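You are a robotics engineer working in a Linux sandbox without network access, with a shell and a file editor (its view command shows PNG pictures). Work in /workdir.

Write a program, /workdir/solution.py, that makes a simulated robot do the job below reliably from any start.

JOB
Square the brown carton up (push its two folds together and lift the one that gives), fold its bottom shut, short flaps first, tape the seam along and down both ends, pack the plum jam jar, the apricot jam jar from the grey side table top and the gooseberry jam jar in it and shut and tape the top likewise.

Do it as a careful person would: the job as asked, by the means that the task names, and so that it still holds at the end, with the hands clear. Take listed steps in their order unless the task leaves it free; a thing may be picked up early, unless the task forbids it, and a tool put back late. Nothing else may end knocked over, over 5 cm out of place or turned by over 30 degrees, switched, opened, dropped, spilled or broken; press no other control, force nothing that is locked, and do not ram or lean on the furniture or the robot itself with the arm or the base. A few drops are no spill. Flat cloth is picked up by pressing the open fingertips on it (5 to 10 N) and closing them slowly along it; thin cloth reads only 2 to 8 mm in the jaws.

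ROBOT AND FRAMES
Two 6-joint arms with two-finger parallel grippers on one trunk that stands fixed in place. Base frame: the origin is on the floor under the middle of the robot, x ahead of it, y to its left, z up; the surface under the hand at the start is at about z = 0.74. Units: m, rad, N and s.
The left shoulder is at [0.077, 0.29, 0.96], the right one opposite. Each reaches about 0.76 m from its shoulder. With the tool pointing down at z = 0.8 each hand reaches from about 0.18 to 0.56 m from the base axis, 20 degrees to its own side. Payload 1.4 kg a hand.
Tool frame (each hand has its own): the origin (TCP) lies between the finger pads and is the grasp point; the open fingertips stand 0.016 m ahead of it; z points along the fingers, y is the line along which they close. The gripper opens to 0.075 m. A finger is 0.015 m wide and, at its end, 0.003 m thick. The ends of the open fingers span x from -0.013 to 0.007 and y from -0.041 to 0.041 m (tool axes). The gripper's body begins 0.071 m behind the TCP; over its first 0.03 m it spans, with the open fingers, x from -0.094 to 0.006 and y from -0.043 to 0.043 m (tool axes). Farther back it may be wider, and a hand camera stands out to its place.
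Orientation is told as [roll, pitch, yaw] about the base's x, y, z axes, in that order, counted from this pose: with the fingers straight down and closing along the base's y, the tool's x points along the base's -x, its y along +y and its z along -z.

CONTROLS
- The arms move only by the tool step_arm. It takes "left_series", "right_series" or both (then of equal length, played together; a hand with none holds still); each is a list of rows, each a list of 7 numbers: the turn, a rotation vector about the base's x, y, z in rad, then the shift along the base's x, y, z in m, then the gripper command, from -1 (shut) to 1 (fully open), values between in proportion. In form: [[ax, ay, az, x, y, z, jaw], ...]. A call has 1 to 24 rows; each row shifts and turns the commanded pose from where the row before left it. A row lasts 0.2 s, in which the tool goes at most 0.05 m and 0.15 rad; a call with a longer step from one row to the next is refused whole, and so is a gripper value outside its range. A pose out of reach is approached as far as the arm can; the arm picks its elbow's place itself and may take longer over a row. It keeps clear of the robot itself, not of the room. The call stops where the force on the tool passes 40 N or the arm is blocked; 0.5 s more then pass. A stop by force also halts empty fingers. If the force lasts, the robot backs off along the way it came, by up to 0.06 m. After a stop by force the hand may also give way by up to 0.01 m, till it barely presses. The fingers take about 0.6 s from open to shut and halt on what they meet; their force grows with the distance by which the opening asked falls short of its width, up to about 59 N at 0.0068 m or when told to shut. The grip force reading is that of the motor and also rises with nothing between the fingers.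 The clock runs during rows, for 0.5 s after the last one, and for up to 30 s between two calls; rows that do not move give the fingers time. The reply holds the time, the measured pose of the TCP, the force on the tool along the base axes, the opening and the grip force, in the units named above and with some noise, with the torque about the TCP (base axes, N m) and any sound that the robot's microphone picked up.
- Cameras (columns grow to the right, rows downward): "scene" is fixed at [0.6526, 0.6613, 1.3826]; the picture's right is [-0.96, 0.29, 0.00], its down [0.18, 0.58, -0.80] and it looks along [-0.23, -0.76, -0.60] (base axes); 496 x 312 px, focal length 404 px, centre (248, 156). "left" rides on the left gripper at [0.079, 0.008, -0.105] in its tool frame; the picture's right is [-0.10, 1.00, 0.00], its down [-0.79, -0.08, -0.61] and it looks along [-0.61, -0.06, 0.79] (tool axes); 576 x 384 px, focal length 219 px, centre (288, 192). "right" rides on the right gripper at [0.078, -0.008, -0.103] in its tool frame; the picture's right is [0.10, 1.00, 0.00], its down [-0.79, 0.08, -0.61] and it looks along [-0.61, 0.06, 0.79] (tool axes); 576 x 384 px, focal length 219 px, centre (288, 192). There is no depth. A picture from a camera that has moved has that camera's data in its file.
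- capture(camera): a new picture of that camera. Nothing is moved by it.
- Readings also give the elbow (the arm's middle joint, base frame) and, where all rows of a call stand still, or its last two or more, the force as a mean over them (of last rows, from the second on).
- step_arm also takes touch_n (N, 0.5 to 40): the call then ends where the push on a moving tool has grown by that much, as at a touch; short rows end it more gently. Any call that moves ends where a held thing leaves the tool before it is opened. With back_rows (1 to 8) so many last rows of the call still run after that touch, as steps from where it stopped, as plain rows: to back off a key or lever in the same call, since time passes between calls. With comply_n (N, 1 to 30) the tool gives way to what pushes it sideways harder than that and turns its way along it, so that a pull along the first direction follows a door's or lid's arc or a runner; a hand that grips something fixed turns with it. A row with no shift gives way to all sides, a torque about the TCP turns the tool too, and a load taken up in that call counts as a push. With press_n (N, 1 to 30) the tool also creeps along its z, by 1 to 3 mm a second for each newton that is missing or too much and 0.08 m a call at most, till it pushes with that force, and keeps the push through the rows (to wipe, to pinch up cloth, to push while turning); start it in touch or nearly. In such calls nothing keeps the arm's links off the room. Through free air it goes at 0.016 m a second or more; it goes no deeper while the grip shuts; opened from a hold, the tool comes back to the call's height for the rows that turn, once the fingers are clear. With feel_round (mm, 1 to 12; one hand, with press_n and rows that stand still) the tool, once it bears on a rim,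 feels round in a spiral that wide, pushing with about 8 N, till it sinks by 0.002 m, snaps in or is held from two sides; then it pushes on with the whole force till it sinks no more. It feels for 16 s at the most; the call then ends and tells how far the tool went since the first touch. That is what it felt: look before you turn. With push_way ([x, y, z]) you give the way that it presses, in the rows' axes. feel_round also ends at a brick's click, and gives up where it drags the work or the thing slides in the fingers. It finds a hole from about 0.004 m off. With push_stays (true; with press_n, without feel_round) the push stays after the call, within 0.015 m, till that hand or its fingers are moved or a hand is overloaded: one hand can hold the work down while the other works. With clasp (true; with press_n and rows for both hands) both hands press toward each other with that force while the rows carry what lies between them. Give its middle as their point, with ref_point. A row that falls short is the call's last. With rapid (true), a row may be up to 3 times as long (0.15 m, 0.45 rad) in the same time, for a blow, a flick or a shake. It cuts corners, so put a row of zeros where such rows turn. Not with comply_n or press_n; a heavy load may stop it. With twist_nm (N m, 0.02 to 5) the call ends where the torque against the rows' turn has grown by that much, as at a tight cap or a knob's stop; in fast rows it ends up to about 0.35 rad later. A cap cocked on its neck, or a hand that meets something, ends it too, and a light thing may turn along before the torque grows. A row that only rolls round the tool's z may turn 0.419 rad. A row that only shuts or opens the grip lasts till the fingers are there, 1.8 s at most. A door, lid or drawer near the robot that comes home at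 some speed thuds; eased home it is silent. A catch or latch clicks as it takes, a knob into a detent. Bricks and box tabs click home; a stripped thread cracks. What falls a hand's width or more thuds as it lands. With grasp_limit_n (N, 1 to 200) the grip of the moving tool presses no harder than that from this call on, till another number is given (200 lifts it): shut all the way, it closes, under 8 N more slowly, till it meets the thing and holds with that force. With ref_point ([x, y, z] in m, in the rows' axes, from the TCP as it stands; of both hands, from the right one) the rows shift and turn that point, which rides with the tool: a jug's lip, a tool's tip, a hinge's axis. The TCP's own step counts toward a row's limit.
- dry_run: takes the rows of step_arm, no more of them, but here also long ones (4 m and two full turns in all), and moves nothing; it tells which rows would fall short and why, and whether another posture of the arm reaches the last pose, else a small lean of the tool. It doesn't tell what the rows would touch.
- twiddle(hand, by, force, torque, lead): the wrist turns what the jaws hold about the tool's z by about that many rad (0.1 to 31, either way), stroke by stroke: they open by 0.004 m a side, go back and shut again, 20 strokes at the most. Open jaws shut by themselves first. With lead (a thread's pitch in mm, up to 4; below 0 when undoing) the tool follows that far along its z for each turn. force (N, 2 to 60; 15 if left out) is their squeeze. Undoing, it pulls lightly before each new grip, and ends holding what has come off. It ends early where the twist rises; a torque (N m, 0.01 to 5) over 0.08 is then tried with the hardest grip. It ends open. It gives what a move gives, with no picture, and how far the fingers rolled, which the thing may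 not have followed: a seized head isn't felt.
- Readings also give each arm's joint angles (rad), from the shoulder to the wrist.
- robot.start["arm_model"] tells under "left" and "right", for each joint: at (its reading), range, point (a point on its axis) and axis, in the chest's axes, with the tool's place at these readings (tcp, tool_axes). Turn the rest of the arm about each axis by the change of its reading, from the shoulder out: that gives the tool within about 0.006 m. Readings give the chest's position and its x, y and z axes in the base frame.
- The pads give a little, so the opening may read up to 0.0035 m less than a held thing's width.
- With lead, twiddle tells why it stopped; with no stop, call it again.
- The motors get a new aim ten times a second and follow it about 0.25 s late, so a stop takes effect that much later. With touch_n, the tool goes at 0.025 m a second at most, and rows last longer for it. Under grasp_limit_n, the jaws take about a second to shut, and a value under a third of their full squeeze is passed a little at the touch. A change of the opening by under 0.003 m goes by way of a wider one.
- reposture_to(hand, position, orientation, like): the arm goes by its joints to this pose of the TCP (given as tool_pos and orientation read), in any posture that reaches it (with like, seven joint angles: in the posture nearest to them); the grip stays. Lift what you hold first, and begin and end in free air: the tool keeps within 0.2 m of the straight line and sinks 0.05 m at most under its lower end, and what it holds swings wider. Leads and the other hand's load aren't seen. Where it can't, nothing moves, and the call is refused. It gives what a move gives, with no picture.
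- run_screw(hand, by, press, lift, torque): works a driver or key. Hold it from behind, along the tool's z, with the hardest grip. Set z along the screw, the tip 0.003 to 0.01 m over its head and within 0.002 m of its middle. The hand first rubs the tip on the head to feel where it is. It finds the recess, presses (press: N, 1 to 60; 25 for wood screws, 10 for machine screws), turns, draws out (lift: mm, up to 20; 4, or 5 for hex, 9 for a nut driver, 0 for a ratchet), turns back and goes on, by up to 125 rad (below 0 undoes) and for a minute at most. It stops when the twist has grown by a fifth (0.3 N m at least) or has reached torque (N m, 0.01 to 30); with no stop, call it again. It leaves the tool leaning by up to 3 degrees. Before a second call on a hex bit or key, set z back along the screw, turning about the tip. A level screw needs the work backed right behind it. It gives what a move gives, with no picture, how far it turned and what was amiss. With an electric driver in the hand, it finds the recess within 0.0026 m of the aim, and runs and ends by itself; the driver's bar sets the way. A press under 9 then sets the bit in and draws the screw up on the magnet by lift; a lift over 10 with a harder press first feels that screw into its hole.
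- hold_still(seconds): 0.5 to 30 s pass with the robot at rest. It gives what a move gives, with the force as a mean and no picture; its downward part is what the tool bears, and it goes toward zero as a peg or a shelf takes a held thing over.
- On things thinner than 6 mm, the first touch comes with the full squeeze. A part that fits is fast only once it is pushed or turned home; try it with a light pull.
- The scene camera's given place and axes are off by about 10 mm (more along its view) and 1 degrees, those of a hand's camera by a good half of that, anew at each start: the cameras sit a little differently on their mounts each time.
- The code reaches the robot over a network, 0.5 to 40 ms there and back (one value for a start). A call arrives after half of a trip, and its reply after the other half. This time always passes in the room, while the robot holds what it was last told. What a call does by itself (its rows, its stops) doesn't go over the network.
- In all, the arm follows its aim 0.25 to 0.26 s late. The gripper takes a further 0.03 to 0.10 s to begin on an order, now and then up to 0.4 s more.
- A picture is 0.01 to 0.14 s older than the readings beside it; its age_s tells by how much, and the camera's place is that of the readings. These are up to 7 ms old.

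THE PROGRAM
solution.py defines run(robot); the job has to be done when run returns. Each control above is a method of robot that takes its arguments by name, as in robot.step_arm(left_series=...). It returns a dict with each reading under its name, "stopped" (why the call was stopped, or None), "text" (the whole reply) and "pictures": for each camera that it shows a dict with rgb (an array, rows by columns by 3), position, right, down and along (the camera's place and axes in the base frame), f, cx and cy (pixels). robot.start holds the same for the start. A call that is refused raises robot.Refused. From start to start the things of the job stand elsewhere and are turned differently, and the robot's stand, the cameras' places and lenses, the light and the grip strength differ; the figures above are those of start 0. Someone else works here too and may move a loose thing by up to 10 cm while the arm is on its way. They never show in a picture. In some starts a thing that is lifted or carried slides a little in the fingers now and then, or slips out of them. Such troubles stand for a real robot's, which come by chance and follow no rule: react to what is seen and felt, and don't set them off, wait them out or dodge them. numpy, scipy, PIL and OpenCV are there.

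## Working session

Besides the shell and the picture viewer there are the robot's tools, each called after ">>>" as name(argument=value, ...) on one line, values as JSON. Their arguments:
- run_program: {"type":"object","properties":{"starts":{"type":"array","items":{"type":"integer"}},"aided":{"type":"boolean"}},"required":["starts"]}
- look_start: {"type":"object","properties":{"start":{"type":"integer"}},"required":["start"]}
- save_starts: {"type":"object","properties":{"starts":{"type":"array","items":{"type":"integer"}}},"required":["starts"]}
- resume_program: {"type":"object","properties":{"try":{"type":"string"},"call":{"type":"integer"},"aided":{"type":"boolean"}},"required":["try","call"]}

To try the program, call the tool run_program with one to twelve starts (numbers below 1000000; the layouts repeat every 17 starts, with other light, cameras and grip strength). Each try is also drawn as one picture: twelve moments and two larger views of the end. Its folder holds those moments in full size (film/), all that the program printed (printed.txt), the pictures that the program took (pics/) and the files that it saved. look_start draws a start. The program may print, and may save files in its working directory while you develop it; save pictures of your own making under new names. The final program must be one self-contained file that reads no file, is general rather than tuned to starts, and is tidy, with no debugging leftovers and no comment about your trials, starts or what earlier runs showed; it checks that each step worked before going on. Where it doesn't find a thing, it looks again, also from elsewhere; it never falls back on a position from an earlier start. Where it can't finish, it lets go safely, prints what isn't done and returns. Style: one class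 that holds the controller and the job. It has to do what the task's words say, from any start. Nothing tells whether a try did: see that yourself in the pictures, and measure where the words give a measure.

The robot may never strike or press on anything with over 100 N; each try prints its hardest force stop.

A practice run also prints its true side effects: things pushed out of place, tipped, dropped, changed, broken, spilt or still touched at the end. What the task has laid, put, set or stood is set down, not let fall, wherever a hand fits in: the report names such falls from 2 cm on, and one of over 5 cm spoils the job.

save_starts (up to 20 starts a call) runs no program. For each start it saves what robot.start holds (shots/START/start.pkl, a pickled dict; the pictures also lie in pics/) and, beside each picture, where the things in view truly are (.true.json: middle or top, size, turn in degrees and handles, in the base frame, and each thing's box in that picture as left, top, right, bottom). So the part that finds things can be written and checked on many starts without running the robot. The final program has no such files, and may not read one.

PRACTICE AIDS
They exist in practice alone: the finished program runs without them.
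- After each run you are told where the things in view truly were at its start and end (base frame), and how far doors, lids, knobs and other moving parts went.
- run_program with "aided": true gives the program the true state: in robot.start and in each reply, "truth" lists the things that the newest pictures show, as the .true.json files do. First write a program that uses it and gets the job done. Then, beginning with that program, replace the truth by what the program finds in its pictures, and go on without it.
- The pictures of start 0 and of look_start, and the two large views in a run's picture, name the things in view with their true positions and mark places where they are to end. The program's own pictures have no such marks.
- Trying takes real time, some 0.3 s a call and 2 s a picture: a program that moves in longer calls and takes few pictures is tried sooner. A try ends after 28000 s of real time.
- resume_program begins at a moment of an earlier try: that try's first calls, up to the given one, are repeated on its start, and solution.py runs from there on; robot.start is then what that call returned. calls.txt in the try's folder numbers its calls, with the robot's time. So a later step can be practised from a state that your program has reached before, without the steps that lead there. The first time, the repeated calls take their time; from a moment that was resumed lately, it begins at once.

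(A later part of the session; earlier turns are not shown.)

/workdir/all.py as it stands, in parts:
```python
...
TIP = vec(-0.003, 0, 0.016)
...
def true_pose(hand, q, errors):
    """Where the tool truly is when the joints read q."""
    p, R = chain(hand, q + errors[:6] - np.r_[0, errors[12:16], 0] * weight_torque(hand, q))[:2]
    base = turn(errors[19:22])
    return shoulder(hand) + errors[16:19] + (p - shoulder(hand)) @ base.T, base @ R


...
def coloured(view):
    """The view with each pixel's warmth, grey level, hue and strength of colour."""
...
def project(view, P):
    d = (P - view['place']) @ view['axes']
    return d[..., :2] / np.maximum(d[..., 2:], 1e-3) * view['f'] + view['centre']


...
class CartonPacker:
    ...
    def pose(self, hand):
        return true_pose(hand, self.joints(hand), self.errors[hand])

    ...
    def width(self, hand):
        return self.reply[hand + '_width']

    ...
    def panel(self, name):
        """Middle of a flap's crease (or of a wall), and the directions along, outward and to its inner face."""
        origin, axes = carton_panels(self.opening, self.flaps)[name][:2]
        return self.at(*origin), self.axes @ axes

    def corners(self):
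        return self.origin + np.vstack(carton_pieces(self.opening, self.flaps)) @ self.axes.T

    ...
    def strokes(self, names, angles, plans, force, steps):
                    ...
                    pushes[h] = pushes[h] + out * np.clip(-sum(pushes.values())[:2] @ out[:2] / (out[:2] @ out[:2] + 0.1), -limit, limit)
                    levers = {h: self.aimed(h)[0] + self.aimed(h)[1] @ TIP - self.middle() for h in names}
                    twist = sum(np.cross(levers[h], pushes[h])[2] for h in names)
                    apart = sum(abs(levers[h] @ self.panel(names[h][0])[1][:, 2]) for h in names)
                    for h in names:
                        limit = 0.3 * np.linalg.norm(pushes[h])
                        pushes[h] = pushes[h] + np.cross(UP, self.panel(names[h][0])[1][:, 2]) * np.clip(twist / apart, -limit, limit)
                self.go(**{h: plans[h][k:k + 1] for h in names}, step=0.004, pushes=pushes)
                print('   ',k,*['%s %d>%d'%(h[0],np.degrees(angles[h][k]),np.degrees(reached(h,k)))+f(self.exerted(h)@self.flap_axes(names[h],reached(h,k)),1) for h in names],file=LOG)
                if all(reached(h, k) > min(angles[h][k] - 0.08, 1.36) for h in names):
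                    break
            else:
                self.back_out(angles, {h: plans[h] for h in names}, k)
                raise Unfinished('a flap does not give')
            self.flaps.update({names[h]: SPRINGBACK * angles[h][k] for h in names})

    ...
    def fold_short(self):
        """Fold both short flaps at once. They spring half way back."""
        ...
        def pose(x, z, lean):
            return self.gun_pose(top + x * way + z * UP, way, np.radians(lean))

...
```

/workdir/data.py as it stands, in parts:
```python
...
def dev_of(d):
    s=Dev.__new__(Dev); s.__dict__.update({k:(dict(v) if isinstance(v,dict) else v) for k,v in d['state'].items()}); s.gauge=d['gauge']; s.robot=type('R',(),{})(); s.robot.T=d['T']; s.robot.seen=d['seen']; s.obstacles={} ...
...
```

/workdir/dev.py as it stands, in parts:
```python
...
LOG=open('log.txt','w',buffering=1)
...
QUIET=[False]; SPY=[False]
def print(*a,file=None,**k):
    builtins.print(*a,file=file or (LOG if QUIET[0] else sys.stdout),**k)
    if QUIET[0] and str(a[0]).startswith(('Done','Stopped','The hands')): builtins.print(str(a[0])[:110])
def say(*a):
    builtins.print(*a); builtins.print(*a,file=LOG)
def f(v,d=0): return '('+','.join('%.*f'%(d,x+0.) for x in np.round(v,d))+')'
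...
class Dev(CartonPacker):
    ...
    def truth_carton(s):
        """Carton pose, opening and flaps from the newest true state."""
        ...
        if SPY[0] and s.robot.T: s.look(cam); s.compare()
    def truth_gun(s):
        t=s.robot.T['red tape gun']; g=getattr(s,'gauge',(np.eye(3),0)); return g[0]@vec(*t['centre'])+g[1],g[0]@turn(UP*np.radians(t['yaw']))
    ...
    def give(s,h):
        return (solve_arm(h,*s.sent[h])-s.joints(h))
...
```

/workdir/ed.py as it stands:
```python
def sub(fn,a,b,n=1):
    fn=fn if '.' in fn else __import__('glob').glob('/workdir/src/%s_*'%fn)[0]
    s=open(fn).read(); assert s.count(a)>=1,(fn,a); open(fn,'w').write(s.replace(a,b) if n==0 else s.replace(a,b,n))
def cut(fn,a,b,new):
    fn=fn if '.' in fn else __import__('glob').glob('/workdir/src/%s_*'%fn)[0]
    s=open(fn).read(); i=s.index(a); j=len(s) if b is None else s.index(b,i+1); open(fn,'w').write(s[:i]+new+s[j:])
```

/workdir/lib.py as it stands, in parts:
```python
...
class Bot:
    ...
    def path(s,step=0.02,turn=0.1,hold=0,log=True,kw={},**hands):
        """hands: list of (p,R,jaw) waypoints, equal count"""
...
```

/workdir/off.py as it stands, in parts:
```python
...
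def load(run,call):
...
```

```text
truly, parts that move: brown carton left wall turns from 90 (shut) to 0 (open) degrees: 2 at the start, 2 to 133.7 on the way, 87.3 at the end; brown carton left top flap turns from 90 (shut) to 0 (open) degrees: 0 at the start, 0 to 152.3 on the way, 90.9 at the end; brown carton front top flap turns from 90 (shut) to 0 (open) degrees: 0 at the start, -1.6 to 17.8 on the way, 6.4 at the end; brown carton back wall turns from 90 (shut) to 0 (open) degrees: 178 at the start, 46.3 to 178 on the way, 92.7 at the end; brown carton left bottom flap turns from 90 (shut) to 0 (open) degrees: 0 at the start, 0 to 155.4 on the way, 90.3 at the end; brown carton front bottom flap turns from 90 (shut) to 0 (open) degrees: 0 at the start, -0.1 to 90.5 on the way, 90 at the end; brown carton back top flap turns from 90 (shut) to 0 (open) degrees: 0 at the start, -2.2 to 4.2 on the way, 1 at the end; brown carton back bottom flap turns from 90 (shut) to 0 (open) degrees: 0 at the start, -4.4 to 90.4 on the way, 90 at the end
Stopped: a flap does not give. Not done: shutting and taping the top.
found:70 gun:89 placed:193 opened:246 squared:246 standing:267 short:295 overfolded:340 long:382 half:402 edge:409 down:416 laid:428 taped:435 flipped:473 
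!473 the inside of the carton is out of reach @choose<plan_packing<pack_jar
 plum:531 apricot:553 gooseberry:593 packed:601 
!621 a flap does not give @strokes<fold_short<shut_and_tape
 short:665 overfolded:692 
!721 a flap does not give @strokes<fold_long<shut_and_tape
 overfolded:736 
!757 a flap does not give @strokes<fold_long<shut_and_tape
 
!806 a flap does not give @strokes<fold_short<shut_and_tape
 cpu 85

start 10: the program ran to its end; ended at 883 s after 503 calls; force stops 0; side effects: none; picture: runs/076_start10/film.png
truly, at the start (base frame, m): brown carton middle [0.428, -0.301, 0.742], turned -135.0 degrees; plum jam jar middle [0.648, -0.273, 0.771], turned 22.0 degrees; brown carton inside top [0.398, -0.271, 0.813], turned -135.0 degrees; apricot jam jar middle [0.618, -0.1, 0.771], turned 148.0 degrees; gooseberry jam jar middle [0.745, -0.19, 0.771], turned -95.0 degrees; brown carton back bottom flap middle [0.27, -0.34, 0.751], turned to 0.0 degrees (shut 90.0, open 0.0); brown carton back wall middle [0.329, -0.399, 0.751], turned to 178.0 degrees (shut 90.0, open 0.0); brown carton right bottom flap middle [0.251, -0.364, 0.744], turned to -0.0 degrees (shut 90.0, open 0.0); brown carton front bottom flap middle [0.369, -0.241, 0.742], turned to 0.0 degrees (shut 90.0, open 0.0); brown carton back top flap middle [0.388, -0.459, 0.751], turned to 0.0 degrees (shut 90.0, open 0.0); brown carton left bottom flap middle [0.393, -0.223, 0.748], turned to 0.0 degrees (shut 90.0, open 0.0); brown carton left wall middle [0.449, -0.279, 0.748], turned to 2.0 degrees (shut 90.0, open 0.0); brown carton front top flap middle [0.487, -0.36, 0.742], turned to 0.0 degrees (shut 90.0, open 0.0); brown carton left top flap middle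 [0.506, -0.336, 0.748], turned to 0.0 degrees (shut 90.0, open 0.0); red tape gun middle [0.237, -0.617, 0.769], turned -39.0 degrees; carton leaflet middle [0.597, -0.568, 0.873], turned -135.0 degrees
truly, at the end (base frame, m): brown carton middle [0.477, -0.132, 0.859], turned 131.0 degrees; plum jam jar middle [0.592, 0.002, 0.771], turned 49.0 degrees; brown carton inside top [0.423, -0.179, 0.901], turned 131.0 degrees; apricot jam jar middle [0.693, -0.077, 0.771], turned 148.0 degrees; gooseberry jam jar middle [0.745, -0.19, 0.771], turned -95.0 degrees; brown carton back bottom flap middle [0.369, -0.219, 0.942], turned to 8.0 degrees (shut 90.0, open 0.0); brown carton back wall middle [0.365, -0.222, 0.859], turned to 92.8 degrees (shut 90.0, open 0.0); brown carton left bottom flap middle [0.466, -0.226, 0.904], turned to 89.4 degrees (shut 90.0, open 0.0); red tape gun middle [0.209, -0.645, 0.769], turned 3.0 degrees; brown carton back top flap middle [0.365, -0.222, 0.775], turned to 0.4 degrees (shut 90.0, open 0.0); brown carton right bottom flap middle [0.376, -0.128, 0.901], turned to 93.2 degrees (shut 90.0, open 0.0); brown carton right wall middle [0.354, -0.1, 0.859], turned to 87.2 degrees (shut 90.0, open 0.0); brown carton front bottom flap middle [0.476, -0.133, 0.943], turned to 1.5 degrees (shut 90.0, open 0.0); brown carton right top flap middle [0.354, -0.1, 0.779], turned to -0.0 degrees (shut 90.0, open 0.0); carton leaflet middle [0.597, -0.568, 0.873], turned -135.0 degrees; brown carton front top flap middle [0.477, -0.132, 0.775], turned to 0.9 degrees (shut 90.0, open 0.0)
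truly, parts that move: brown carton back bottom flap turns from 90 (shut) to 0 (open) degrees: 0 at the start, -6.9 to 20.3 on the way, 8 at the end; brown carton back wall turns from 90 (shut) to 0 (open) degrees: 178 at the start, 45.1 to 178 on the way, 92.8 at the end; brown carton right bottom flap turns from 90 (shut) to 0 (open) degrees: -0 at the start, -0.3 to 157.8 on the way, 93.2 at the end; brown carton front bottom flap turns from 90 (shut) to 0 (open) degrees: 0 at the start, -0.1 to 13.3 on the way, 1.5 at the end; brown carton back top flap turns from 90 (shut) to 0 (open) degrees: 0 at the start, 0 to 0.8 on the way, 0.4 at the end; brown carton left bottom flap turns from 90 (shut) to 0 (open) degrees: 0 at the start, 0 to 162.4 on the way, 89.4 at the end; brown carton left wall turns from 90 (shut) to 0 (open) degrees: 2 at the start, 2 to 134.9 on the way, 87.2 at the end; brown carton front top flap turns from 90 (shut) to 0 (open) degrees: 0 at the start, 0 to 1.5 on the way, 0.9 at the end
Stopped: a flap does not give. Not done: shutting and taping the bottom, turning the carton over, packing the 
found:71 gun:90 placed:139 opened:190 squared:190 standing:213 
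!236 a flap does not give @strokes<fold_short<shut_and_tape
 
!274 a flap does not give @strokes<fold_short<shut_and_tape
 short:320 overfolded:362 
!383 a flap does not give @strokes<fold_long<shut_and_tape
 short:425 overfolded:473 
!494 a flap does not give @strokes<fold_long<shut_and_tape
 cpu 60

start 13: the program ran to its end; ended at 1769 s after 997 calls; force stops 0; side effects: none; picture: runs/076_start13/film.png
truly, at the start (base frame, m): plum jam jar middle [0.52, -0.158, 0.771], turned 118.0 degrees; brown carton inside top [0.393, -0.25, 0.813], turned -153.0 degrees; apricot jam jar middle [0.651, -0.068, 0.771], turned 84.0 degrees; gooseberry jam jar middle [0.761, -0.177, 0.771], turned 13.0 degrees; brown carton back bottom flap middle [0.249, -0.275, 0.751], turned to 0.0 degrees (shut 90.0, open 0.0); brown carton back wall middle [0.286, -0.35, 0.751], turned to 178.0 degrees (shut 90.0, open 0.0); brown carton right bottom flap middle [0.224, -0.292, 0.744], turned to -0.0 degrees (shut 90.0, open 0.0); brown carton front bottom flap middle [0.374, -0.212, 0.742], turned to 0.0 degrees (shut 90.0, open 0.0); brown carton left bottom flap middle [0.403, -0.202, 0.748], turned to 0.0 degrees (shut 90.0, open 0.0); brown carton left wall middle [0.439, -0.274, 0.748], turned to 2.0 degrees (shut 90.0, open 0.0); brown carton back top flap middle [0.324, -0.425, 0.751], turned to 0.0 degrees (shut 90.0, open 0.0); brown carton front top flap middle [0.449, -0.362, 0.742], turned to 0.0 degrees (shut 90.0, open 0.0); brown carton left top flap middle [0.474, -0.345, 0.748], turned to 0.0 degrees (shut 90.0, open 0.0); red tape gun middle [0.221, -0.568, 0.769], turned -31.0 degrees; carton leaflet middle [0.597, -0.568, 0.873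], turned -135.0 degrees
truly, at the end (base frame, m): brown carton middle [0.515, -0.135, 0.79], turned -52.0 degrees; plum jam jar middle [0.427, -0.119, 0.778], turned 43.0 degrees; brown carton inside top [0.458, -0.179, 0.748], turned -52.0 degrees; apricot jam jar middle [0.465, -0.173, 0.775], turned 29.0 degrees; gooseberry jam jar middle [0.402, -0.176, 0.778], turned -2.0 degrees; brown carton back top flap middle [0.406, -0.227, 0.874], turned to 1.2 degrees (shut 90.0, open 0.0); red tape gun middle [0.179, -0.577, 0.769], turned -6.0 degrees; brown carton back wall middle [0.405, -0.228, 0.79], turned to 92.2 degrees (shut 90.0, open 0.0); brown carton right top flap middle [0.523, -0.26, 0.87], turned to 1.4 degrees (shut 90.0, open 0.0); brown carton right wall middle [0.523, -0.261, 0.79], turned to 87.8 degrees (shut 90.0, open 0.0); brown carton left top flap middle [0.397, -0.102, 0.87], turned to 1.5 degrees (shut 90.0, open 0.0); brown carton back bottom flap middle [0.433, -0.205, 0.742], turned to 90.0 degrees (shut 90.0, open 0.0); brown carton right bottom flap middle [0.5, -0.234, 0.745], turned to 89.7 degrees (shut 90.0, open 0.0); carton leaflet middle [0.597, -0.568, 0.873], turned -135.0 degrees; brown carton front top flap middle [0.515, -0.135, 0.874], turned to -0.2 degrees (shut 90.0, open 0.0); brown carton left wall middle [0.397, -0.101, 0.79], turned to 87.8 degrees (shut 90.0, open 0.0)
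truly, parts that move: brown carton back bottom flap turns from 90 (shut) to 0 (open) degrees: 0 at the start, -1.5 to 90.5 on the way, 90 at the end; brown carton back wall turns from 90 (shut) to 0 (open) degrees: 178 at the start, 45.4 to 178 on the way, 92.2 at the end; brown carton right bottom flap turns from 90 (shut) to 0 (open) degrees: -0 at the start, -0 to 153 on the way, 89.7 at the end; brown carton front bottom flap turns from 90 (shut) to 0 (open) degrees: 0 at the start, -0.1 to 90.4 on the way, 90 at the end; brown carton left bottom flap turns from 90 (shut) to 0 (open) degrees: 0 at the start, 0 to 153.3 on the way, 89.7 at the end; brown carton left wall turns from 90 (shut) to 0 (open) degrees: 2 at the start, 2 to 134.6 on the way, 87.8 at the end; brown carton back top flap turns from 90 (shut) to 0 (open) degrees: 0 at the start, -0.1 to 7.3 on the way, 1.2 at the end; brown carton front top flap turns from 90 (shut) to 0 (open) degrees: 0 at the start, -2.5 to 3.8 on the way, -0.2 at the end
Stopped: a flap does not give. Not done: shutting and taping the top.
found:68 gun:87 placed:137 opened:188 squared:188 standing:209 short:240 overfolded:300 
!304 the carton is not where it was @confirm<confirm_carton<straddle<fold_long<shut_and_tape
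 short:363 
!402 a move was cut short: out of reach @travel<look_at<seek<refind_carton<shut_and_tape
 short:444 overfolded:488 long:529 half:549 edge:556 down:562 laid:574 
!581 the tape does not lie as it should @check_tape<shut_and_tape
 overfolded:596 long:633 half:656 edge:663 down:669 laid:681 taped:688 flipped:729 plum:773 apricot:816 gooseberry:860 packed:867 
!891 a flap does not give @strokes<fold_short<shut_and_tape
 
!923 a flap does not give @strokes<fold_short<shut_and_tape
 
!955 a flap does not give @strokes<fold_short<shut_and_tape
 
!987 a flap does not give @strokes<fold_short<shut_and_tape
 cpu 96

start 16: the program ran to its end; ended at 1204 s after 676 calls; force stops 0; side effects: none; picture: runs/076_start16/film.png
truly, at the start (base frame, m): brown carton middle [0.416, -0.263, 0.742], turned -141.0 degrees; plum jam jar middle [0.561, -0.167, 0.771], turned 132.0 degrees; brown carton inside top [0.39, -0.231, 0.813], turned -141.0 degrees; apricot jam jar middle [0.782, -0.21, 0.771], turned -147.0 degrees; gooseberry jam jar middle [0.557, -0.038, 0.771], turned 15.0 degrees; brown carton back top flap middle [0.359, -0.416, 0.751], turned to 0.0 degrees (shut 90.0, open 0.0); brown carton back wall middle [0.307, -0.351, 0.751], turned to 178.0 degrees (shut 90.0, open 0.0); brown carton back bottom flap middle [0.254, -0.285, 0.751], turned to 0.0 degrees (shut 90.0, open 0.0); brown carton front top flap middle [0.468, -0.329, 0.742], turned to 0.0 degrees (shut 90.0, open 0.0); brown carton right bottom flap middle [0.233, -0.307, 0.744], turned to -0.0 degrees (shut 90.0, open 0.0); brown carton left top flap middle [0.489, -0.307, 0.748], turned to 0.0 degrees (shut 90.0, open 0.0); brown carton left wall middle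 [0.44, -0.245, 0.748], turned to 2.0 degrees (shut 90.0, open 0.0); carton leaflet middle [0.563, -0.512, 0.873], turned -131.0 degrees; brown carton front bottom flap middle [0.364, -0.198, 0.742], turned to 0.0 degrees (shut 90.0, open 0.0); brown carton left bottom flap middle [0.39, -0.182, 0.748], turned to 0.0 degrees (shut 90.0, open 0.0); red tape gun middle [0.32, -0.722, 0.769], turned -40.0 degrees
truly, at the end (base frame, m): brown carton middle [0.509, -0.133, 0.79], turned -50.0 degrees; plum jam jar middle [0.676, -0.045, 0.771], turned 140.0 degrees; apricot jam jar middle [0.782, -0.21, 0.771], turned -147.0 degrees; gooseberry jam jar middle [0.607, 0.026, 0.771], turned 52.0 degrees; brown carton back top flap middle [0.403, -0.229, 0.874], turned to 0.5 degrees (shut 90.0, open 0.0); brown carton back wall middle [0.403, -0.23, 0.79], turned to 92.6 degrees (shut 90.0, open 0.0); red tape gun middle [0.197, -0.649, 0.769], turned 5.0 degrees; brown carton right top flap middle [0.521, -0.26, 0.87], turned to -0.0 degrees (shut 90.0, open 0.0); carton leaflet middle [0.563, -0.512, 0.873], turned -131.0 degrees; brown carton left top flap middle [0.391, -0.103, 0.87], turned to 0.4 degrees (shut 90.0, open 0.0); brown carton right wall middle [0.521, -0.26, 0.79], turned to 87.4 degrees (shut 90.0, open 0.0); brown carton back bottom flap middle [0.43, -0.207, 0.742], turned to 90.1 degrees (shut 90.0, open 0.0); brown carton right bottom flap middle [0.497, -0.233, 0.746], turned to 90.7 degrees (shut 90.0, open 0.0); brown carton front top flap middle [0.509, -0.134, 0.874], turned to 1.4 degrees (shut 90.0, open 0.0); brown carton left wall middle [0.391, -0.103, 0.79], turned to 87.4 degrees (shut 90.0, open 0.0); brown carton left bottom flap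 middle [0.415, -0.13, 0.746], turned to 90.0 degrees (shut 90.0, open 0.0)
truly, parts that move: brown carton back top flap turns from 90 (shut) to 0 (open) degrees: 0 at the start, -1.5 to 3.8 on the way, 0.5 at the end; brown carton back wall turns from 90 (shut) to 0 (open) degrees: 178 at the start, 45.1 to 178 on the way, 92.6 at the end; brown carton back bottom flap turns from 90 (shut) to 0 (open) degrees: 0 at the start, -6.8 to 90.4 on the way, 90.1 at the end; brown carton front top flap turns from 90 (shut) to 0 (open) degrees: 0 at the start, -1.3 to 3.9 on the way, 1.4 at the end; brown carton right bottom flap turns from 90 (shut) to 0 (open) degrees: -0 at the start, -0 to 154.3 on the way, 90.7 at the end; brown carton left top flap turns from 90 (shut) to 0 (open) degrees: 0 at the start, 0 to 0.4 on the way, 0.4 at the end; brown carton left wall turns from 90 (shut) to 0 (open) degrees: 2 at the start, 2 to 134.9 on the way, 87.4 at the end; brown carton front bottom flap turns from 90 (shut) to 0 (open) degrees: 0 at the start, -0.1 to 90.4 on the way, 90.3 at the end
Stopped: the inside of the carton is out of reach. Not done: packing the plum jam jar, packing the apricot jam
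found:68 gun:87 placed:135 opened:188 squared:188 standing:210 short:243 overfolded:285 long:324 half:340 edge:347 down:353 laid:365 
!372 the tape does not lie as it should @check_tape<shut_and_tape
 overfolded:387 long:424 
!436 the gun slipped out of the fingers @travel<tape_seam<shut_and_tape
 overfolded:451 long:488 half:507 edge:514 down:520 laid:532 taped:540 flipped:579 
!579 the inside of the carton is out of reach @choose<plan_packing<pack_jar
 
!597 the inside of the carton is out of reach @choose<plan_packing<pack_jar
 
!615 the inside of the carton is out of reach @choose<plan_packing<pack_jar
 
!633 the inside of the carton is out of reach @choose<plan_packing<pack_jar
 
!651 the inside of the carton is out of reach @choose<plan_packing<pack_jar
 
!669 the inside of the carton is out of reach @choose<plan_packing<pack_jar
 cpu 79

start 2: the program ran to its end; ended at 322 s after 189 calls; force stops 0; side effects: none; picture: runs/076_start2/film.png
truly, at the start (base frame, m): plum jam jar middle [0.383, 0.275, 0.771], turned 109.0 degrees; brown carton inside top [0.395, 0.121, 0.813], turned -103.0 degrees; apricot jam jar middle [0.593, 0.385, 0.771], turned 123.0 degrees; gooseberry jam jar middle [0.34, 0.402, 0.771], turned 23.0 degrees; brown carton back bottom flap middle [0.323, -0.006, 0.751], turned to 0.0 degrees (shut 90.0, open 0.0); brown carton right bottom flap middle [0.32, -0.036, 0.744], turned to -0.0 degrees (shut 90.0, open 0.0); brown carton back wall middle [0.404, -0.025, 0.751], turned to 178.0 degrees (shut 90.0, open 0.0); brown carton right wall middle [0.398, -0.055, 0.744], turned to 2.0 degrees (shut 90.0, open 0.0); brown carton front bottom flap middle [0.355, 0.13, 0.742], turned to 0.0 degrees (shut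 90.0, open 0.0); brown carton left bottom flap middle [0.365, 0.158, 0.748], turned to 0.0 degrees (shut 90.0, open 0.0); brown carton back top flap middle [0.486, -0.044, 0.751], turned to 0.0 degrees (shut 90.0, open 0.0); brown carton right top flap middle [0.475, -0.073, 0.744], turned to -0.0 degrees (shut 90.0, open 0.0); brown carton left wall middle [0.443, 0.14, 0.748], turned to 2.0 degrees (shut 90.0, open 0.0); brown carton front top flap middle [0.518, 0.092, 0.742], turned to 0.0 degrees (shut 90.0, open 0.0); brown carton left top flap middle [0.521, 0.122, 0.748], turned to 0.0 degrees (shut 90.0, open 0.0); red tape gun middle [0.439, -0.239, 0.769], turned 8.0 degrees
truly, at the end (base frame, m): plum jam jar middle [0.406, 0.314, 0.771], turned 115.0 degrees; brown carton inside top [0.365, 0.086, 0.813], turned -100.0 degrees; apricot jam jar middle [0.593, 0.385, 0.771], turned 123.0 degrees; gooseberry jam jar middle [0.34, 0.402, 0.771], turned 23.0 degrees; dish cloth middle [0.07, 0.719, 0.915], its own corners [[0.038, 0.695, 0.901], [0.091, 0.643, 0.903], [0.173, 0.76, 0.901], [-0.041, 0.786, 0.901]], 39% lying open; red tape gun middle [0.561, -0.292, 0.769], turned 77.0 degrees; brown carton left bottom flap middle [0.333, 0.123, 0.748], turned to 0.0 degrees (shut 90.0, open 0.0); brown carton front bottom flap middle [0.323, 0.094, 0.742], turned to 0.0 degrees (shut 90.0, open 0.0); brown carton right wall middle [0.376, -0.089, 0.744], turned to 2.0 degrees (shut 90.0, open 0.0); brown carton right bottom flap middle [0.298, -0.074, 0.744], turned to -0.0 degrees (shut 90.0, open 0.0); brown carton left wall middle [0.411, 0.109, 0.748], turned to 2.0 degrees (shut 90.0, open 0.0); brown carton right top flap middle [0.455, -0.102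, 0.744], turned to -0.0 degrees (shut 90.0, open 0.0); brown carton back wall middle [0.382, -0.059, 0.751], turned to 178.0 degrees (shut 90.0, open 0.0); brown carton back bottom flap middle [0.299, -0.044, 0.751], turned to 0.0 degrees (shut 90.0, open 0.0)
truly, parts that move: brown carton back bottom flap turns from 90 (shut) to 0 (open) degrees: 0 at the start, 0 to 0 on the way, 0 at the end; brown carton right bottom flap turns from 90 (shut) to 0 (open) degrees: -0 at the start, -0 to -0 on the way, -0 at the end; brown carton back wall turns from 90 (shut) to 0 (open) degrees: 178 at the start, 178 to 178 on the way, 178 at the end; brown carton right wall turns from 90 (shut) to 0 (open) degrees: 2 at the start, 2 to 2 on the way, 2 at the end; brown carton front bottom flap turns from 90 (shut) to 0 (open) degrees: 0 at the start, 0 to 0 on the way, 0 at the end; brown carton left bottom flap turns from 90 (shut) to 0 (open) degrees: 0 at the start, 0 to 0 on the way, 0 at the end; brown carton back top flap turns from 90 (shut) to 0 (open) degrees: 0 at the start, 0 to 0 on the way, 0 at the end; brown carton right top flap turns from 90 (shut) to 0 (open) degrees: -0 at the start, -0 to -0 on the way, -0 at the end
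Stopped: the lower flap is out of reach. Not done: squaring the carton, standing it bottom up, shutting and ta
found:72 gun:91 placed:125 
!125 the lower flap is out of reach @choose<plan_pin<push_fold<square_up
 placed:137 
!137 the lower flap is out of reach @choose<plan_pin<push_fold<square_up
 placed:148 
!148 the lower flap is out of reach @choose<plan_pin<push_fold<square_up
 placed:159 
!159 the lower flap is out of reach @choose<plan_pin<push_fold<square_up
 placed:170 
!170 the lower flap is out of reach @choose<plan_pin<push_fold<square_up
 placed:181 
!181 the lower flap is out of reach @choose<plan_pin<push_fold<square_up
 cpu 39
```

```bash
cd /workdir; awk '/CK packed/{p=1} p' runs/076_start13/log.txt | head -42 | cut -c1-170; echo; awk '/CK standing/{p=1} p' runs/076_start8/log.txt | head -32 | cut -c1-170
```

```text
CK packed call 867 t 1612 cpu 91
stroke right ('right', 'top') (0.0,0.2,1.0)
stroke left ('left', 'top') (0.6,0.3,1.0)
     confirm the carton left 42753 0.01
    1 l 0>0(0.0,-0.8,1.6) r 0>5(0.0,0.0,0.4)
    2 l 6>5(0.1,-0.8,2.7) r 6>9(-0.3,1.4,1.1)
    3 l 13>8(0.0,-0.1,2.4) r 13>14(0.0,0.7,2.0)
    3 l 13>8(0.1,0.1,2.1) r 13>13(0.0,0.7,2.0)
    3 l 13>7(0.1,-0.3,3.2) r 13>13(0.0,0.7,2.0)
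    3 l 13>8(0.2,-1.0,3.7) r 13>13(0.0,0.7,2.0)
    3 l 13>8(0.1,-1.0,3.8) r 13>13(0.0,0.7,2.0)
    4 l 20>13(0.1,-0.8,4.4) r 20>18(0.1,0.8,3.2)
    4 l 20>13(0.1,-0.6,4.1) r 20>19(0.2,1.0,3.7)
    4 l 20>14(0.1,0.0,4.2) r 20>20(0.2,0.9,4.0)
    4 l 20>14(0.1,0.2,4.3) r 20>20(0.2,1.3,4.1)
    4 l 20>13(0.1,0.2,4.5) r 20>20(0.2,1.2,4.2)
    4 l 20>13(0.2,-0.3,4.8) r 20>20(0.2,1.2,4.2)
Trying again: a flap does not give.
!891 a flap does not give @strokes<fold_short<shut_and_tape
     bb:90 lb:89 lt:1 lw:87 rb:89 rt:1 | F (3,-1,3) -51.0 90 
     fit 0.951
[903]      carton True moved (-2,0,0) y (0.00,0.00,1.00) open 87.6 fb:89 lb:88 bb:89 rb:90 lt:6 bt:2 rt:3
     truth 12 res 0.9 moved (-2,0,-1) (-0.1,0.1,-0.5) open 87.8 fb:90 lb:89 bb:90 rb:89
stroke right ('right', 'top') (0.0,0.2,1.0)
stroke left ('left', 'top') (0.6,0.3,1.0)
     confirm the carton left 42920 0.02
    1 l 0>2(0.2,-0.4,1.5) r 0>3(0.1,0.8,0.4)
    2 l 6>6(0.2,0.1,1.2) r 6>9(0.1,1.0,1.2)
    3 l 13>10(0.3,-0.4,3.3) r 13>13(0.2,0.6,2.2)
    4 l 20>14(0.3,-0.3,3.5) r 20>18(0.3,0.4,3.5)
    4 l 20>14(0.4,0.5,4.3) r 20>19(0.3,0.8,3.9)
    4 l 20>14(0.3,0.1,4.3) r 20>20(0.5,0.8,4.1)
    4 l 20>14(0.4,0.1,4.6) r 20>20(0.5,0.5,4.3)
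    4 l 20>14(0.4,-0.2,4.7) r 20>20(0.5,0.6,4.4)
    4 l 20>14(0.4,-0.2,5.1) r 20>21(0.3,1.3,4.3)
Trying again: a flap does not give.
!923 a flap does not give @strokes<fold_short<shut_and_tape
     bb:90 fb:90 lb:89 lt:1 lw:87 rb:89 rt:2 | F (1,-1,3) -52.0 90 
     fit 0.952
[935]      carton True moved (0,0,0) y (0.00,0.00,1.00) open 87.6 fb:89 lb:88 bb:89 rb:90 lt:10 bt:2 rt:4
     truth 12 res 1.1 moved (-3,0,-1) (-0.2,0.0,-0.7) open 87.8 fb:90 lb:89 bb:90 rb:89
stroke right ('right', 'top') (0.0,0.2,1.0)

CK standing call 228 t 413 cpu 40
stroke right ('left', 'bottom') (0.0,-0.3,1.0)
stroke left ('right', 'bottom') (0.6,0.3,-1.0)
     confirm the carton left 41623 0.01
    1 l 0>3(0.1,-0.7,1.8) r 0>0(0.1,0.1,0.6)
    2 l 6>8(0.3,-1.4,3.9) r 6>7(0.6,1.3,2.0)
    3 l 13>11(0.3,0.0,2.9) r 13>11(0.2,0.3,2.8)
    4 l 20>16(0.5,-0.1,5.7) r 20>16(0.5,0.9,4.2)
    5 l 28>20(0.5,-2.7,9.2) r 28>24(0.3,0.6,5.2)
    5 l 28>22(0.5,-2.4,8.7) r 28>28(0.6,1.1,5.1)
    5 l 28>22(0.5,-3.1,9.4) r 28>28(0.5,1.1,5.0)
    5 l 28>22(0.6,-3.4,9.9) r 28>28(0.7,1.3,4.8)
    5 l 28>22(0.5,-3.7,10.4) r 28>27(0.7,1.3,4.6)
    5 l 28>22(0.5,-3.9,10.5) r 28>28(0.8,1.4,4.4)
   [249] STOP stopped in row 4 (left hand): the held thing left the tool; the commanded pose is now the measured one
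Trying again: a flap does not give.
!250 a flap does not give @strokes<fold_short<shut_and_tape
     lb:17 lw:87 | F (0,-21,8) 134.0 87 
     fit 0.964
[262]      carton True moved (-2,-8,0) y (0.00,0.00,-1.00) open 87.6 lb:12 rb:11
     truth 12 res 1.1 moved (-2,-1,1) (0.0,0.1,-0.2) open 86.9 lb:13
stroke right ('left', 'bottom') (0.0,-0.3,1.0)
stroke left ('right', 'bottom') (0.6,0.3,-1.0)
     confirm the carton left 42516 0.02
    1 l 0>1(0.0,0.5,-0.7) r 0>2(0.6,1.4,-0.4)
    2 l 6>8(0.2,-0.3,1.1) r 6>10(0.6,1.0,0.2)
    3 l 13>13(0.2,-0.9,3.0) r 13>14(0.7,0.7,0.9)
    4 l 20>17(0.3,0.0,2.2) r 20>21(0.9,1.0,1.6)
    5 l 28>23(0.4,0.8,3.0) r 28>23(0.9,1.0,2.5)
    5 l 28>23(0.3,0.1,3.8) r 28>23(0.9,1.0,2.4)
    5 l 28>23(0.4,-0.5,4.5) r 28>23(1.0,1.0,2.4)
    6 l 37>29(0.4,-1.7,7.2) r 37>28(0.4,-0.1,3.3)
```

```bash
cd /workdir; cat vw.py mont.py | head -30; ls runs/076_start8/view_02[2-6]*; ls runs/076_start8/film | head -20; grep -n "truth\|carton True" runs/076_start8/log.txt | sed -n 1,12p | cut -c1-150; sed -n 229,252p runs/076_start8/calls.txt | cut -c1-100
```

```text
import sys,pickle,glob,cv2,numpy as np
run='/workdir/runs/'+sys.argv[1]; out=[]
for c in sys.argv[2:]:
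    d=pickle.load(open('%s/view_%04d.pkl'%(run,int(c)),'rb')); fn='/tmp/%s_%s.png'%(c,d['view']['name']); cv2.imwrite(fn,d['view']['rgb'][...,::-1]); out.append(fn)
print(' '.join(out))
import sys
from PIL import Image, ImageDraw
def mont(files,out,cols=2,scale=1.0,crop=None):
    ims=[Image.open(f).convert('RGB') for f in files]
    if crop: ims=[i.crop(crop) for i in ims]
    ims=[i.resize((int(i.width*scale),int(i.height*scale)),Image.LANCZOS) for i in ims]
    w=max(i.width for i in ims);h=max(i.height for i in ims)
    rows=(len(ims)+cols-1)//cols
    W=Image.new('RGB',(w*cols,h*rows))
    for k,i in enumerate(ims):
        ImageDraw.Draw(i).text((3,3),files[k].split('/')[-1],fill=(255,0,255))
        W.paste(i,((k%cols)*w,(k//cols)*h))
    W.save(out)
if __name__=='__main__':
    crop=None
    a=sys.argv[1:]
    if a[0].startswith('crop='): crop=tuple(int(x) for x in a.pop(0)[5:].split(','))
    mont(a[2:],'v/m.png',int(a[0]),float(a[1]),crop)
runs/076_start8/view_0224.pkl
runs/076_start8/view_0227.pkl
runs/076_start8/view_0232.pkl
runs/076_start8/view_0251.pkl
runs/076_start8/view_0259.pkl
runs/076_start8/view_0262.pkl
runs/076_start8/view_0266.pkl
00_0s.png
01_27s.png
02_61s.png
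03_89s.png
04_148s.png
05_194s.png
06_268s.png
07_343s.png
08_463s.png
09_549s.png
10_720s.png
11_737s.png
46:[153]      carton True moved (-9,-1,0) y (0.70,-0.72,0.00) open 2.0 
47:     truth 10 res 1.1 moved (-1,1,0) (-0.1,0.0,-0.1) open 2.0 
98:[206]      carton True moved (11,0,0) y (0.70,-0.71,0.00) open 92.0 
99:     truth 10 res 1.0 moved (-3,0,0) (0.1,0.1,0.8) open 91.2 
106:[227]      carton True moved (-1,3,0) y (0.00,0.00,-1.00) open 87.5 bb:-2
107:     truth 12 res 1.0 moved (-6,2,1) (0.0,0.0,-0.3) open 89.5 
127:[262]      carton True moved (-2,-8,0) y (0.00,0.00,-1.00) open 87.6 lb:12 rb:11
128:     truth 12 res 1.1 moved (-2,-1,1) (0.0,0.1,-0.2) open 86.9 lb:13
150:[299]      carton True moved (0,-2,0) y (0.00,0.00,-1.00) open 87.4 lb:16 bb:2 rb:16
151:     truth 12 res 1.1 moved (-3,-2,1) (0.1,0.0,-0.5) open 86.5 lb:17
169:[332]      carton True moved (3,-8,0) y (0.00,0.00,-1.00) open 87.4 lb:16 bb:2 rb:11
170:     truth 12 res 1.2 moved (-3,-2,1) (-0.1,0.1,-0.3) open 86.4 lb:17
229 415.9 s step_arm
230 419.4 s step_arm
231 420.1 s step_arm
232 420.1 s capture
233 422.0 s step_arm
234 422.7 s step_arm
235 423.4 s step_arm
236 424.1 s step_arm
237 424.9 s step_arm
238 426.2 s step_arm
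239 427.1 s step_arm
240 428.1 s step_arm
241 429.0 s step_arm
242 430.0 s step_arm
243 431.5 s step_arm
244 432.9 s step_arm
245 433.6 s step_arm
246 434.4 s step_arm
247 435.1 s step_arm
248 435.9 s step_arm
249 437.2 s step_arm
250 438.1 s step_arm
251 438.1 s capture
252 439.3 s step_arm
```

```bash
cd /workdir; python3 mont.py 2 1.0 $(python3 vw.py 076_start8 232 251) $(python3 vw.py 076_start13 $(ls runs/076_start13/view_08[7-9]* | sed 's/.*view_0//;s/.pkl//' | head -2)); grep -h "^stroke left" runs/076_start*/log.txt | sort | uniq -c; grep -h "^stroke left" runs/074_start*/log.txt | sort | uniq -c
```

```text
      8 stroke left ('back', 'bottom') (0.0,0.8,-1.0)
      5 stroke left ('back', 'top') (0.0,-0.8,-1.0)
     18 stroke left ('front', 'bottom') (0.0,0.8,-1.0)
      2 stroke left ('front', 'top') (0.0,-0.8,-1.0)
      4 stroke left ('left', 'bottom') (0.6,0.3,-1.0)
      7 stroke left ('left', 'top') (0.6,0.3,1.0)
     15 stroke left ('right', 'bottom') (0.6,0.3,-1.0)
      9 stroke left ('right', 'top') (0.6,0.3,1.0)
      4 stroke left ('back', 'bottom') (0.0,0.8,-1.0)
      1 stroke left ('front', 'bottom') (0.0,0.4,-1.0)
      1 stroke left ('front', 'bottom') (0.0,0.5,-1.0)
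      1 stroke left ('front', 'bottom') (0.0,0.6,-1.0)
      1 stroke left ('front', 'bottom') (0.0,0.7,-1.0)
      4 stroke left ('front', 'bottom') (0.0,0.8,-1.0)
      2 stroke left ('left', 'bottom') (0.6,0.1,-1.0)
      4 stroke left ('left', 'bottom') (0.6,0.2,-1.0)
      2 stroke left ('left', 'bottom') (0.6,0.3,-1.0)
      1 stroke left ('right', 'bottom') (0.6,-0.2,1.0)
      6 stroke left ('right', 'bottom') (0.6,0.2,-1.0)
     10 stroke left ('right', 'bottom') (0.6,0.3,-1.0)
```

View /workdir/v/m.png

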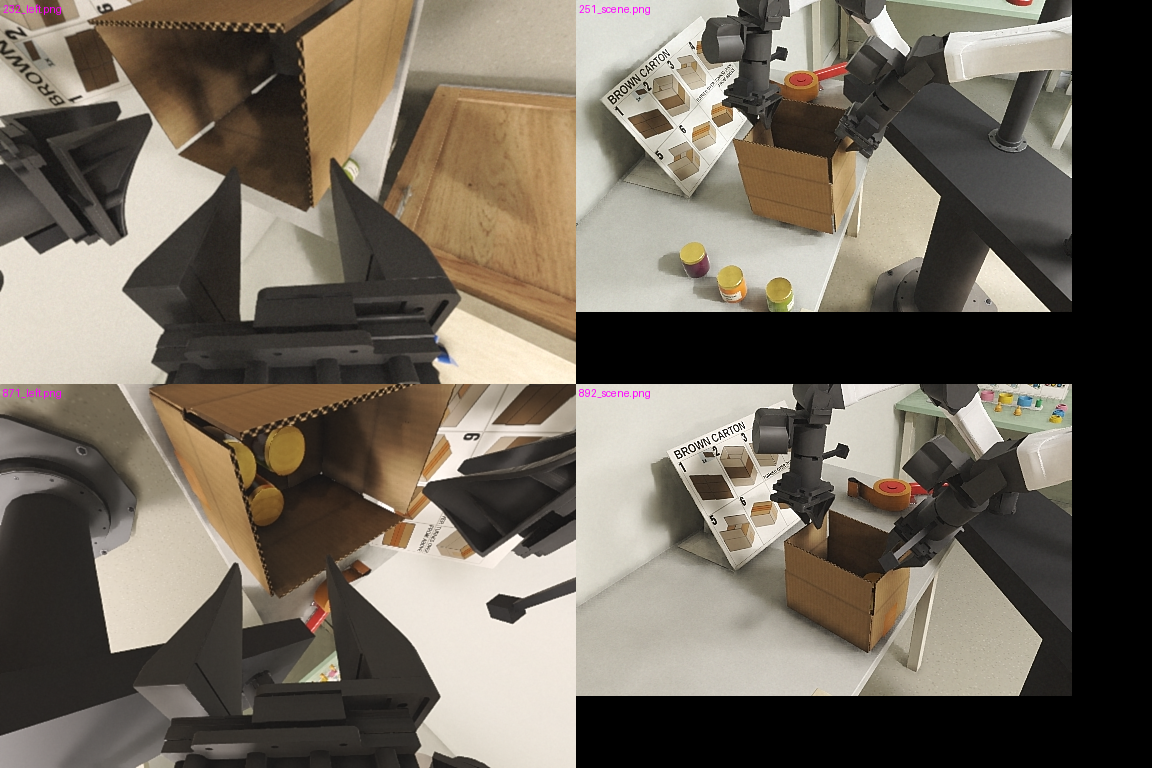

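```bash
cd /workdir; cat ov.py; cat t34.py | head -30
```

```text
from data import *
def draw(v,s,col,im):
    for pc in s.corners().reshape(-1,8,3):
        px=project(v,pc)
        if np.abs(px).max()<3000: cv2.polylines(im,[cv2.convexHull(np.int32(px*2*16))],True,col,1,cv2.LINE_AA,4)
def ov(run,calls,cols=2,ev=False):
    ims=[]
    for c in calls:
        d=pickle.load(open('runs/%s/view_%04d.pkl'%(run,c),'rb')); v=coloured(d['view']); s=dev_of(d); im=v['rgb'].copy()
        if ev: im[evidence(v,'card')<-0.5]//=2
        im=cv2.resize(im,None,fx=2,fy=2); 
        if v['name']!='scene': draw(v,s,(0,255,255),im)
        ims.append(cv2.resize(im,(768,512),interpolation=cv2.INTER_AREA))
    while len(ims)%cols: ims.append(ims[0]*0)
    cv2.imwrite('v/m.png',np.vstack([np.hstack(ims[i:i+cols]) for i in range(0,len(ims),cols)])[...,::-1])
if __name__=='__main__': ov(sys.argv[1],[int(a) for a in sys.argv[2:] if a!='e'],ev='e' in sys.argv)
import os; os.environ['OMP_NUM_THREADS']=os.environ['OPENBLAS_NUM_THREADS']='1'
from data import *
def cases(run):
    ck=pickle.load(open(sorted(glob.glob('runs/%s/ck_*.pkl'%run),key=lambda x:int(x.split('ck_')[1].split('_')[0]))[0],'rb'))[0]
    out=[]
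    for l in open('runs/%s/log.txt'%run):
        m=re.match(r'\[(\d+)\]\s+jar (\w+) (\w+)',l)
        if m and os.path.exists('runs/%s/view_%04d.pkl'%(run,int(m[1]))):
            d=pickle.load(open('runs/%s/view_%04d.pkl'%(run,int(m[1])),'rb')); d['call']=int(m[1]); d['edge']=ck['edge']
            if d['stack'][-1]=='refind_jar' and m[2]+' jam jar' in d['seen']: out.append((d,m[2],m[3]))
    return out
if __name__=='__main__':
  ims=[]
  for run in sorted(glob.glob('runs/074_start*')):
    for d,name,ok in cases(run[5:]):
        if ok=='False' and len(ims)<24 and not (run.endswith('t1') and d['call']>150):
            v=coloured(d['view']); s=dev_of(d); c=s.cal(d['T'][name+' jam jar']['centre']); px=project(v,c+0.02*UP); e=evidence(v,'lid'); im=v['rgb'].copy(); ev=im.copy(); ev[e>0.5]=(0,255,0); ev[e<-0.5]=(0,0,255)
            shape=np.vstack([disc(c-0.031*UP+z*UP,LID_RADIUS,24) for z in (JAR_HEIGHT-0.012,JAR_HEIGHT)]); cv2.polylines(ev,[cv2.convexHull(np.int32(project(v,shape)))],True,(255,0,0),1)
            x,y=np.clip(px-50,0,(476,284)).astype(int); t=cv2.resize(np.hstack([im[y:y+100,x:x+100],ev[y:y+100,x:x+100]]),None,fx=1.9,fy=1.9); cv2.putText(t,'%s %d'%(run[14:],d['call']),(3,14),0,0.5,(255,0,255),1); ims.append(t)
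  P(len(ims))
  while len(ims)%4: ims.append(ims[0]*0)
  cv2.imwrite('v/m.png',np.vstack([np.hstack(ims[i:i+4]) for i in range(0,len(ims),4)])[...,::-1])
```

```bash
cd /workdir; cat data.py | head -20; cat > t36.py <<'E'
from data import *
run=sys.argv[1]; ims=[]
for c in map(int,sys.argv[2:]):
    d=pickle.load(open('runs/%s/view_%04d.pkl'%(run,c),'rb')); v=coloured(d['view']); s=dev_of(d); im=cv2.resize(v['rgb'],None,fx=2,fy=2)
    for pc in s.corners().reshape(-1,8,3):
        px=project(v,pc)
        if np.abs(px).max()<3000 and v['name']!='scene': cv2.polylines(im,[cv2.convexHull(np.int32(px*2*16))],True,(0,255,255),1,cv2.LINE_AA,4)
    for h in HANDS:
        p,R=true_pose(h,s.aim[h],s.errors[h]); w=(s.jaw[h]+1)*0.0375
        for sg in (-1,1): cv2.circle(im,tuple(np.int32(project(v,p+R@vec(0.006,sg*(w/2+0.0016),0.016))*2)),4,(255,0,0),-1)
        P(c,h,'q',f(s.aim[h],2),'tip',f(s.loc(p+R@TIP)*1000))
    ims.append(im[60:560,250:900])
cv2.imwrite('v/m.png',np.hstack(ims)[...,::-1])
E
python3 t36.py 076_start8 232 266
```

```text
from off import *
import io,contextlib
QUIET[0]=True; P=builtins.print
def full(v):
    colour=cv2.GaussianBlur(v['rgb'].astype(np.float32),(0,0),0.5); return {**v,'warm':colour[...,0]-colour[...,2],'grey':colour.mean(2)}
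def records(run):
    """views of a run, all placed with the final calibration"""
    R=[]
    for fn in sorted(glob.glob('/workdir/runs/%s/view_*.pkl'%run)):
        d=pickle.load(open(fn,'rb')); d['call']=int(fn[-8:-4]); d['run']=run; R.append(d)
    last=R[-1]
    for d in R:
        d['raw']=d['view']; d['gauge0']=d['gauge']; d['gauge']=last['gauge']
        if d['view']['name']!='scene': d['view']=CartonPacker.placed(type('S',(),{'mount':last['state']['mount']})(),d['view'],last['state']['errors'][d['view']['name']])
    return R
def dev_of(d):
    s=Dev.__new__(Dev); s.__dict__.update({k:(dict(v) if isinstance(v,dict) else v) for k,v in d['state'].items()}); s.gauge=d['gauge']; s.robot=type('R',(),{})(); s.robot.T=d['T']; s.robot.seen=d['seen']; s.obstacles={}; s.random=np.random.default_rng(0); return s
def carton_groups(run):
    G=[]
    for d in records(run):
232 left q (0.81,0.20,1.63,0.71,1.75,1.58) tip (-102,-143,76)
232 right q (0.23,0.70,0.74,1.39,1.44,-0.42) tip (93,-136,72)
266 left q (0.83,0.22,1.61,0.72,1.76,1.59) tip (-102,-143,76)
266 right q (0.22,0.68,0.79,1.37,1.44,-0.43) tip (93,-136,72)
```

View /workdir/v/m.png

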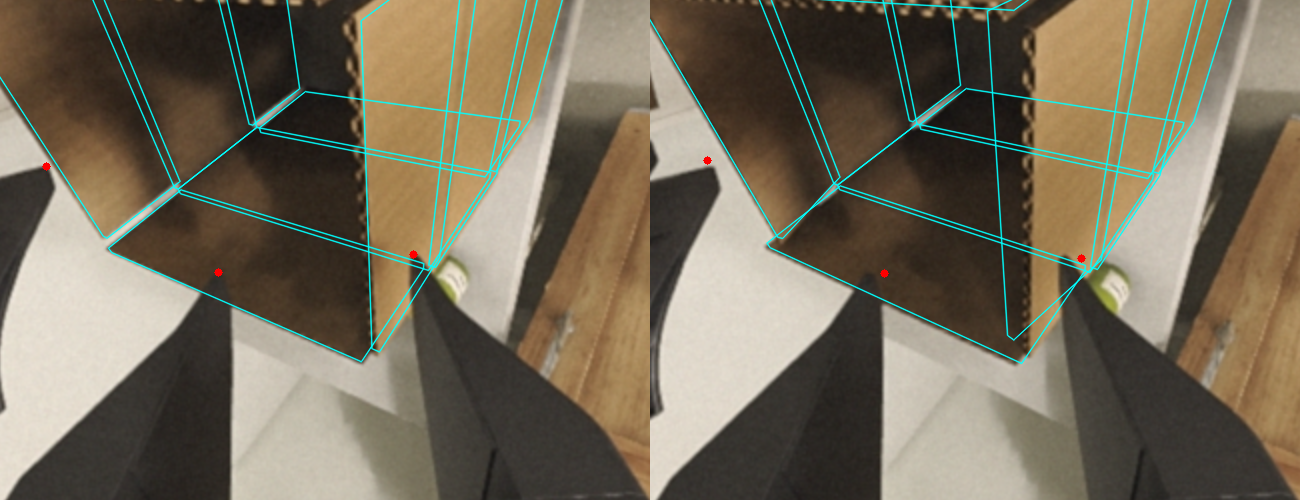

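```bash
cd /workdir; python3 - <<'E'
from ed import *
sub('e',"""for h in names],file=LOG)
""","""for h in names],file=LOG); self.probe(names)
""")
sub('dev.py',"    def truth_gun(s):","""    def probe(s,names):
        if not SPY[0]: return
        s.robot.capture(camera='scene'); s.robot.capture(camera='left') if SPY[0]>1 else 0
        keep=s.origin,s.axes,s.opening,dict(s.flaps); T=s.robot.T; o=''
        import io,contextlib
        s.truth_carton()
        for h,n in names.items():
            p,R=s.pose(h); c,A=s.panel(n); w=s.width(h); t=[(p+R@(TIP+k*Y*w/2)-c)@A for k in (-1,1)]; t.sort(key=lambda x:x[2])
            o+='  %s flap %.0f outer%s inner%s w%.0f give%s'%(h[0],np.degrees(s.flaps.get(n,0)),f(t[0]*1000),f(t[1]*1000),w*1000,f(s.give(h)*1000))
        print('      ',o); s.origin,s.axes,s.opening,s.flaps=keep
    def truth_gun(s):""")
E
cat > solution.py <<'E'
import os; os.environ['OMP_NUM_THREADS']=os.environ['OPENBLAS_NUM_THREADS']='1'
import sys; sys.path.insert(0,'/workdir')
from dev import *
cv2.setNumThreads(1)
def run(robot):
    QUIET[0]=True; SPY[0]=2
    s=Dev(robot)
    try:
        s.fold_short()
    except Exception as e:
        say('CRASH',repr(e),' '.join('%s:%d'%(x.name,x.lineno) for x in traceback.extract_tb(sys.exc_info()[2])[1:]),'call',s.robot.n)
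E
```

```text
(no output)
```

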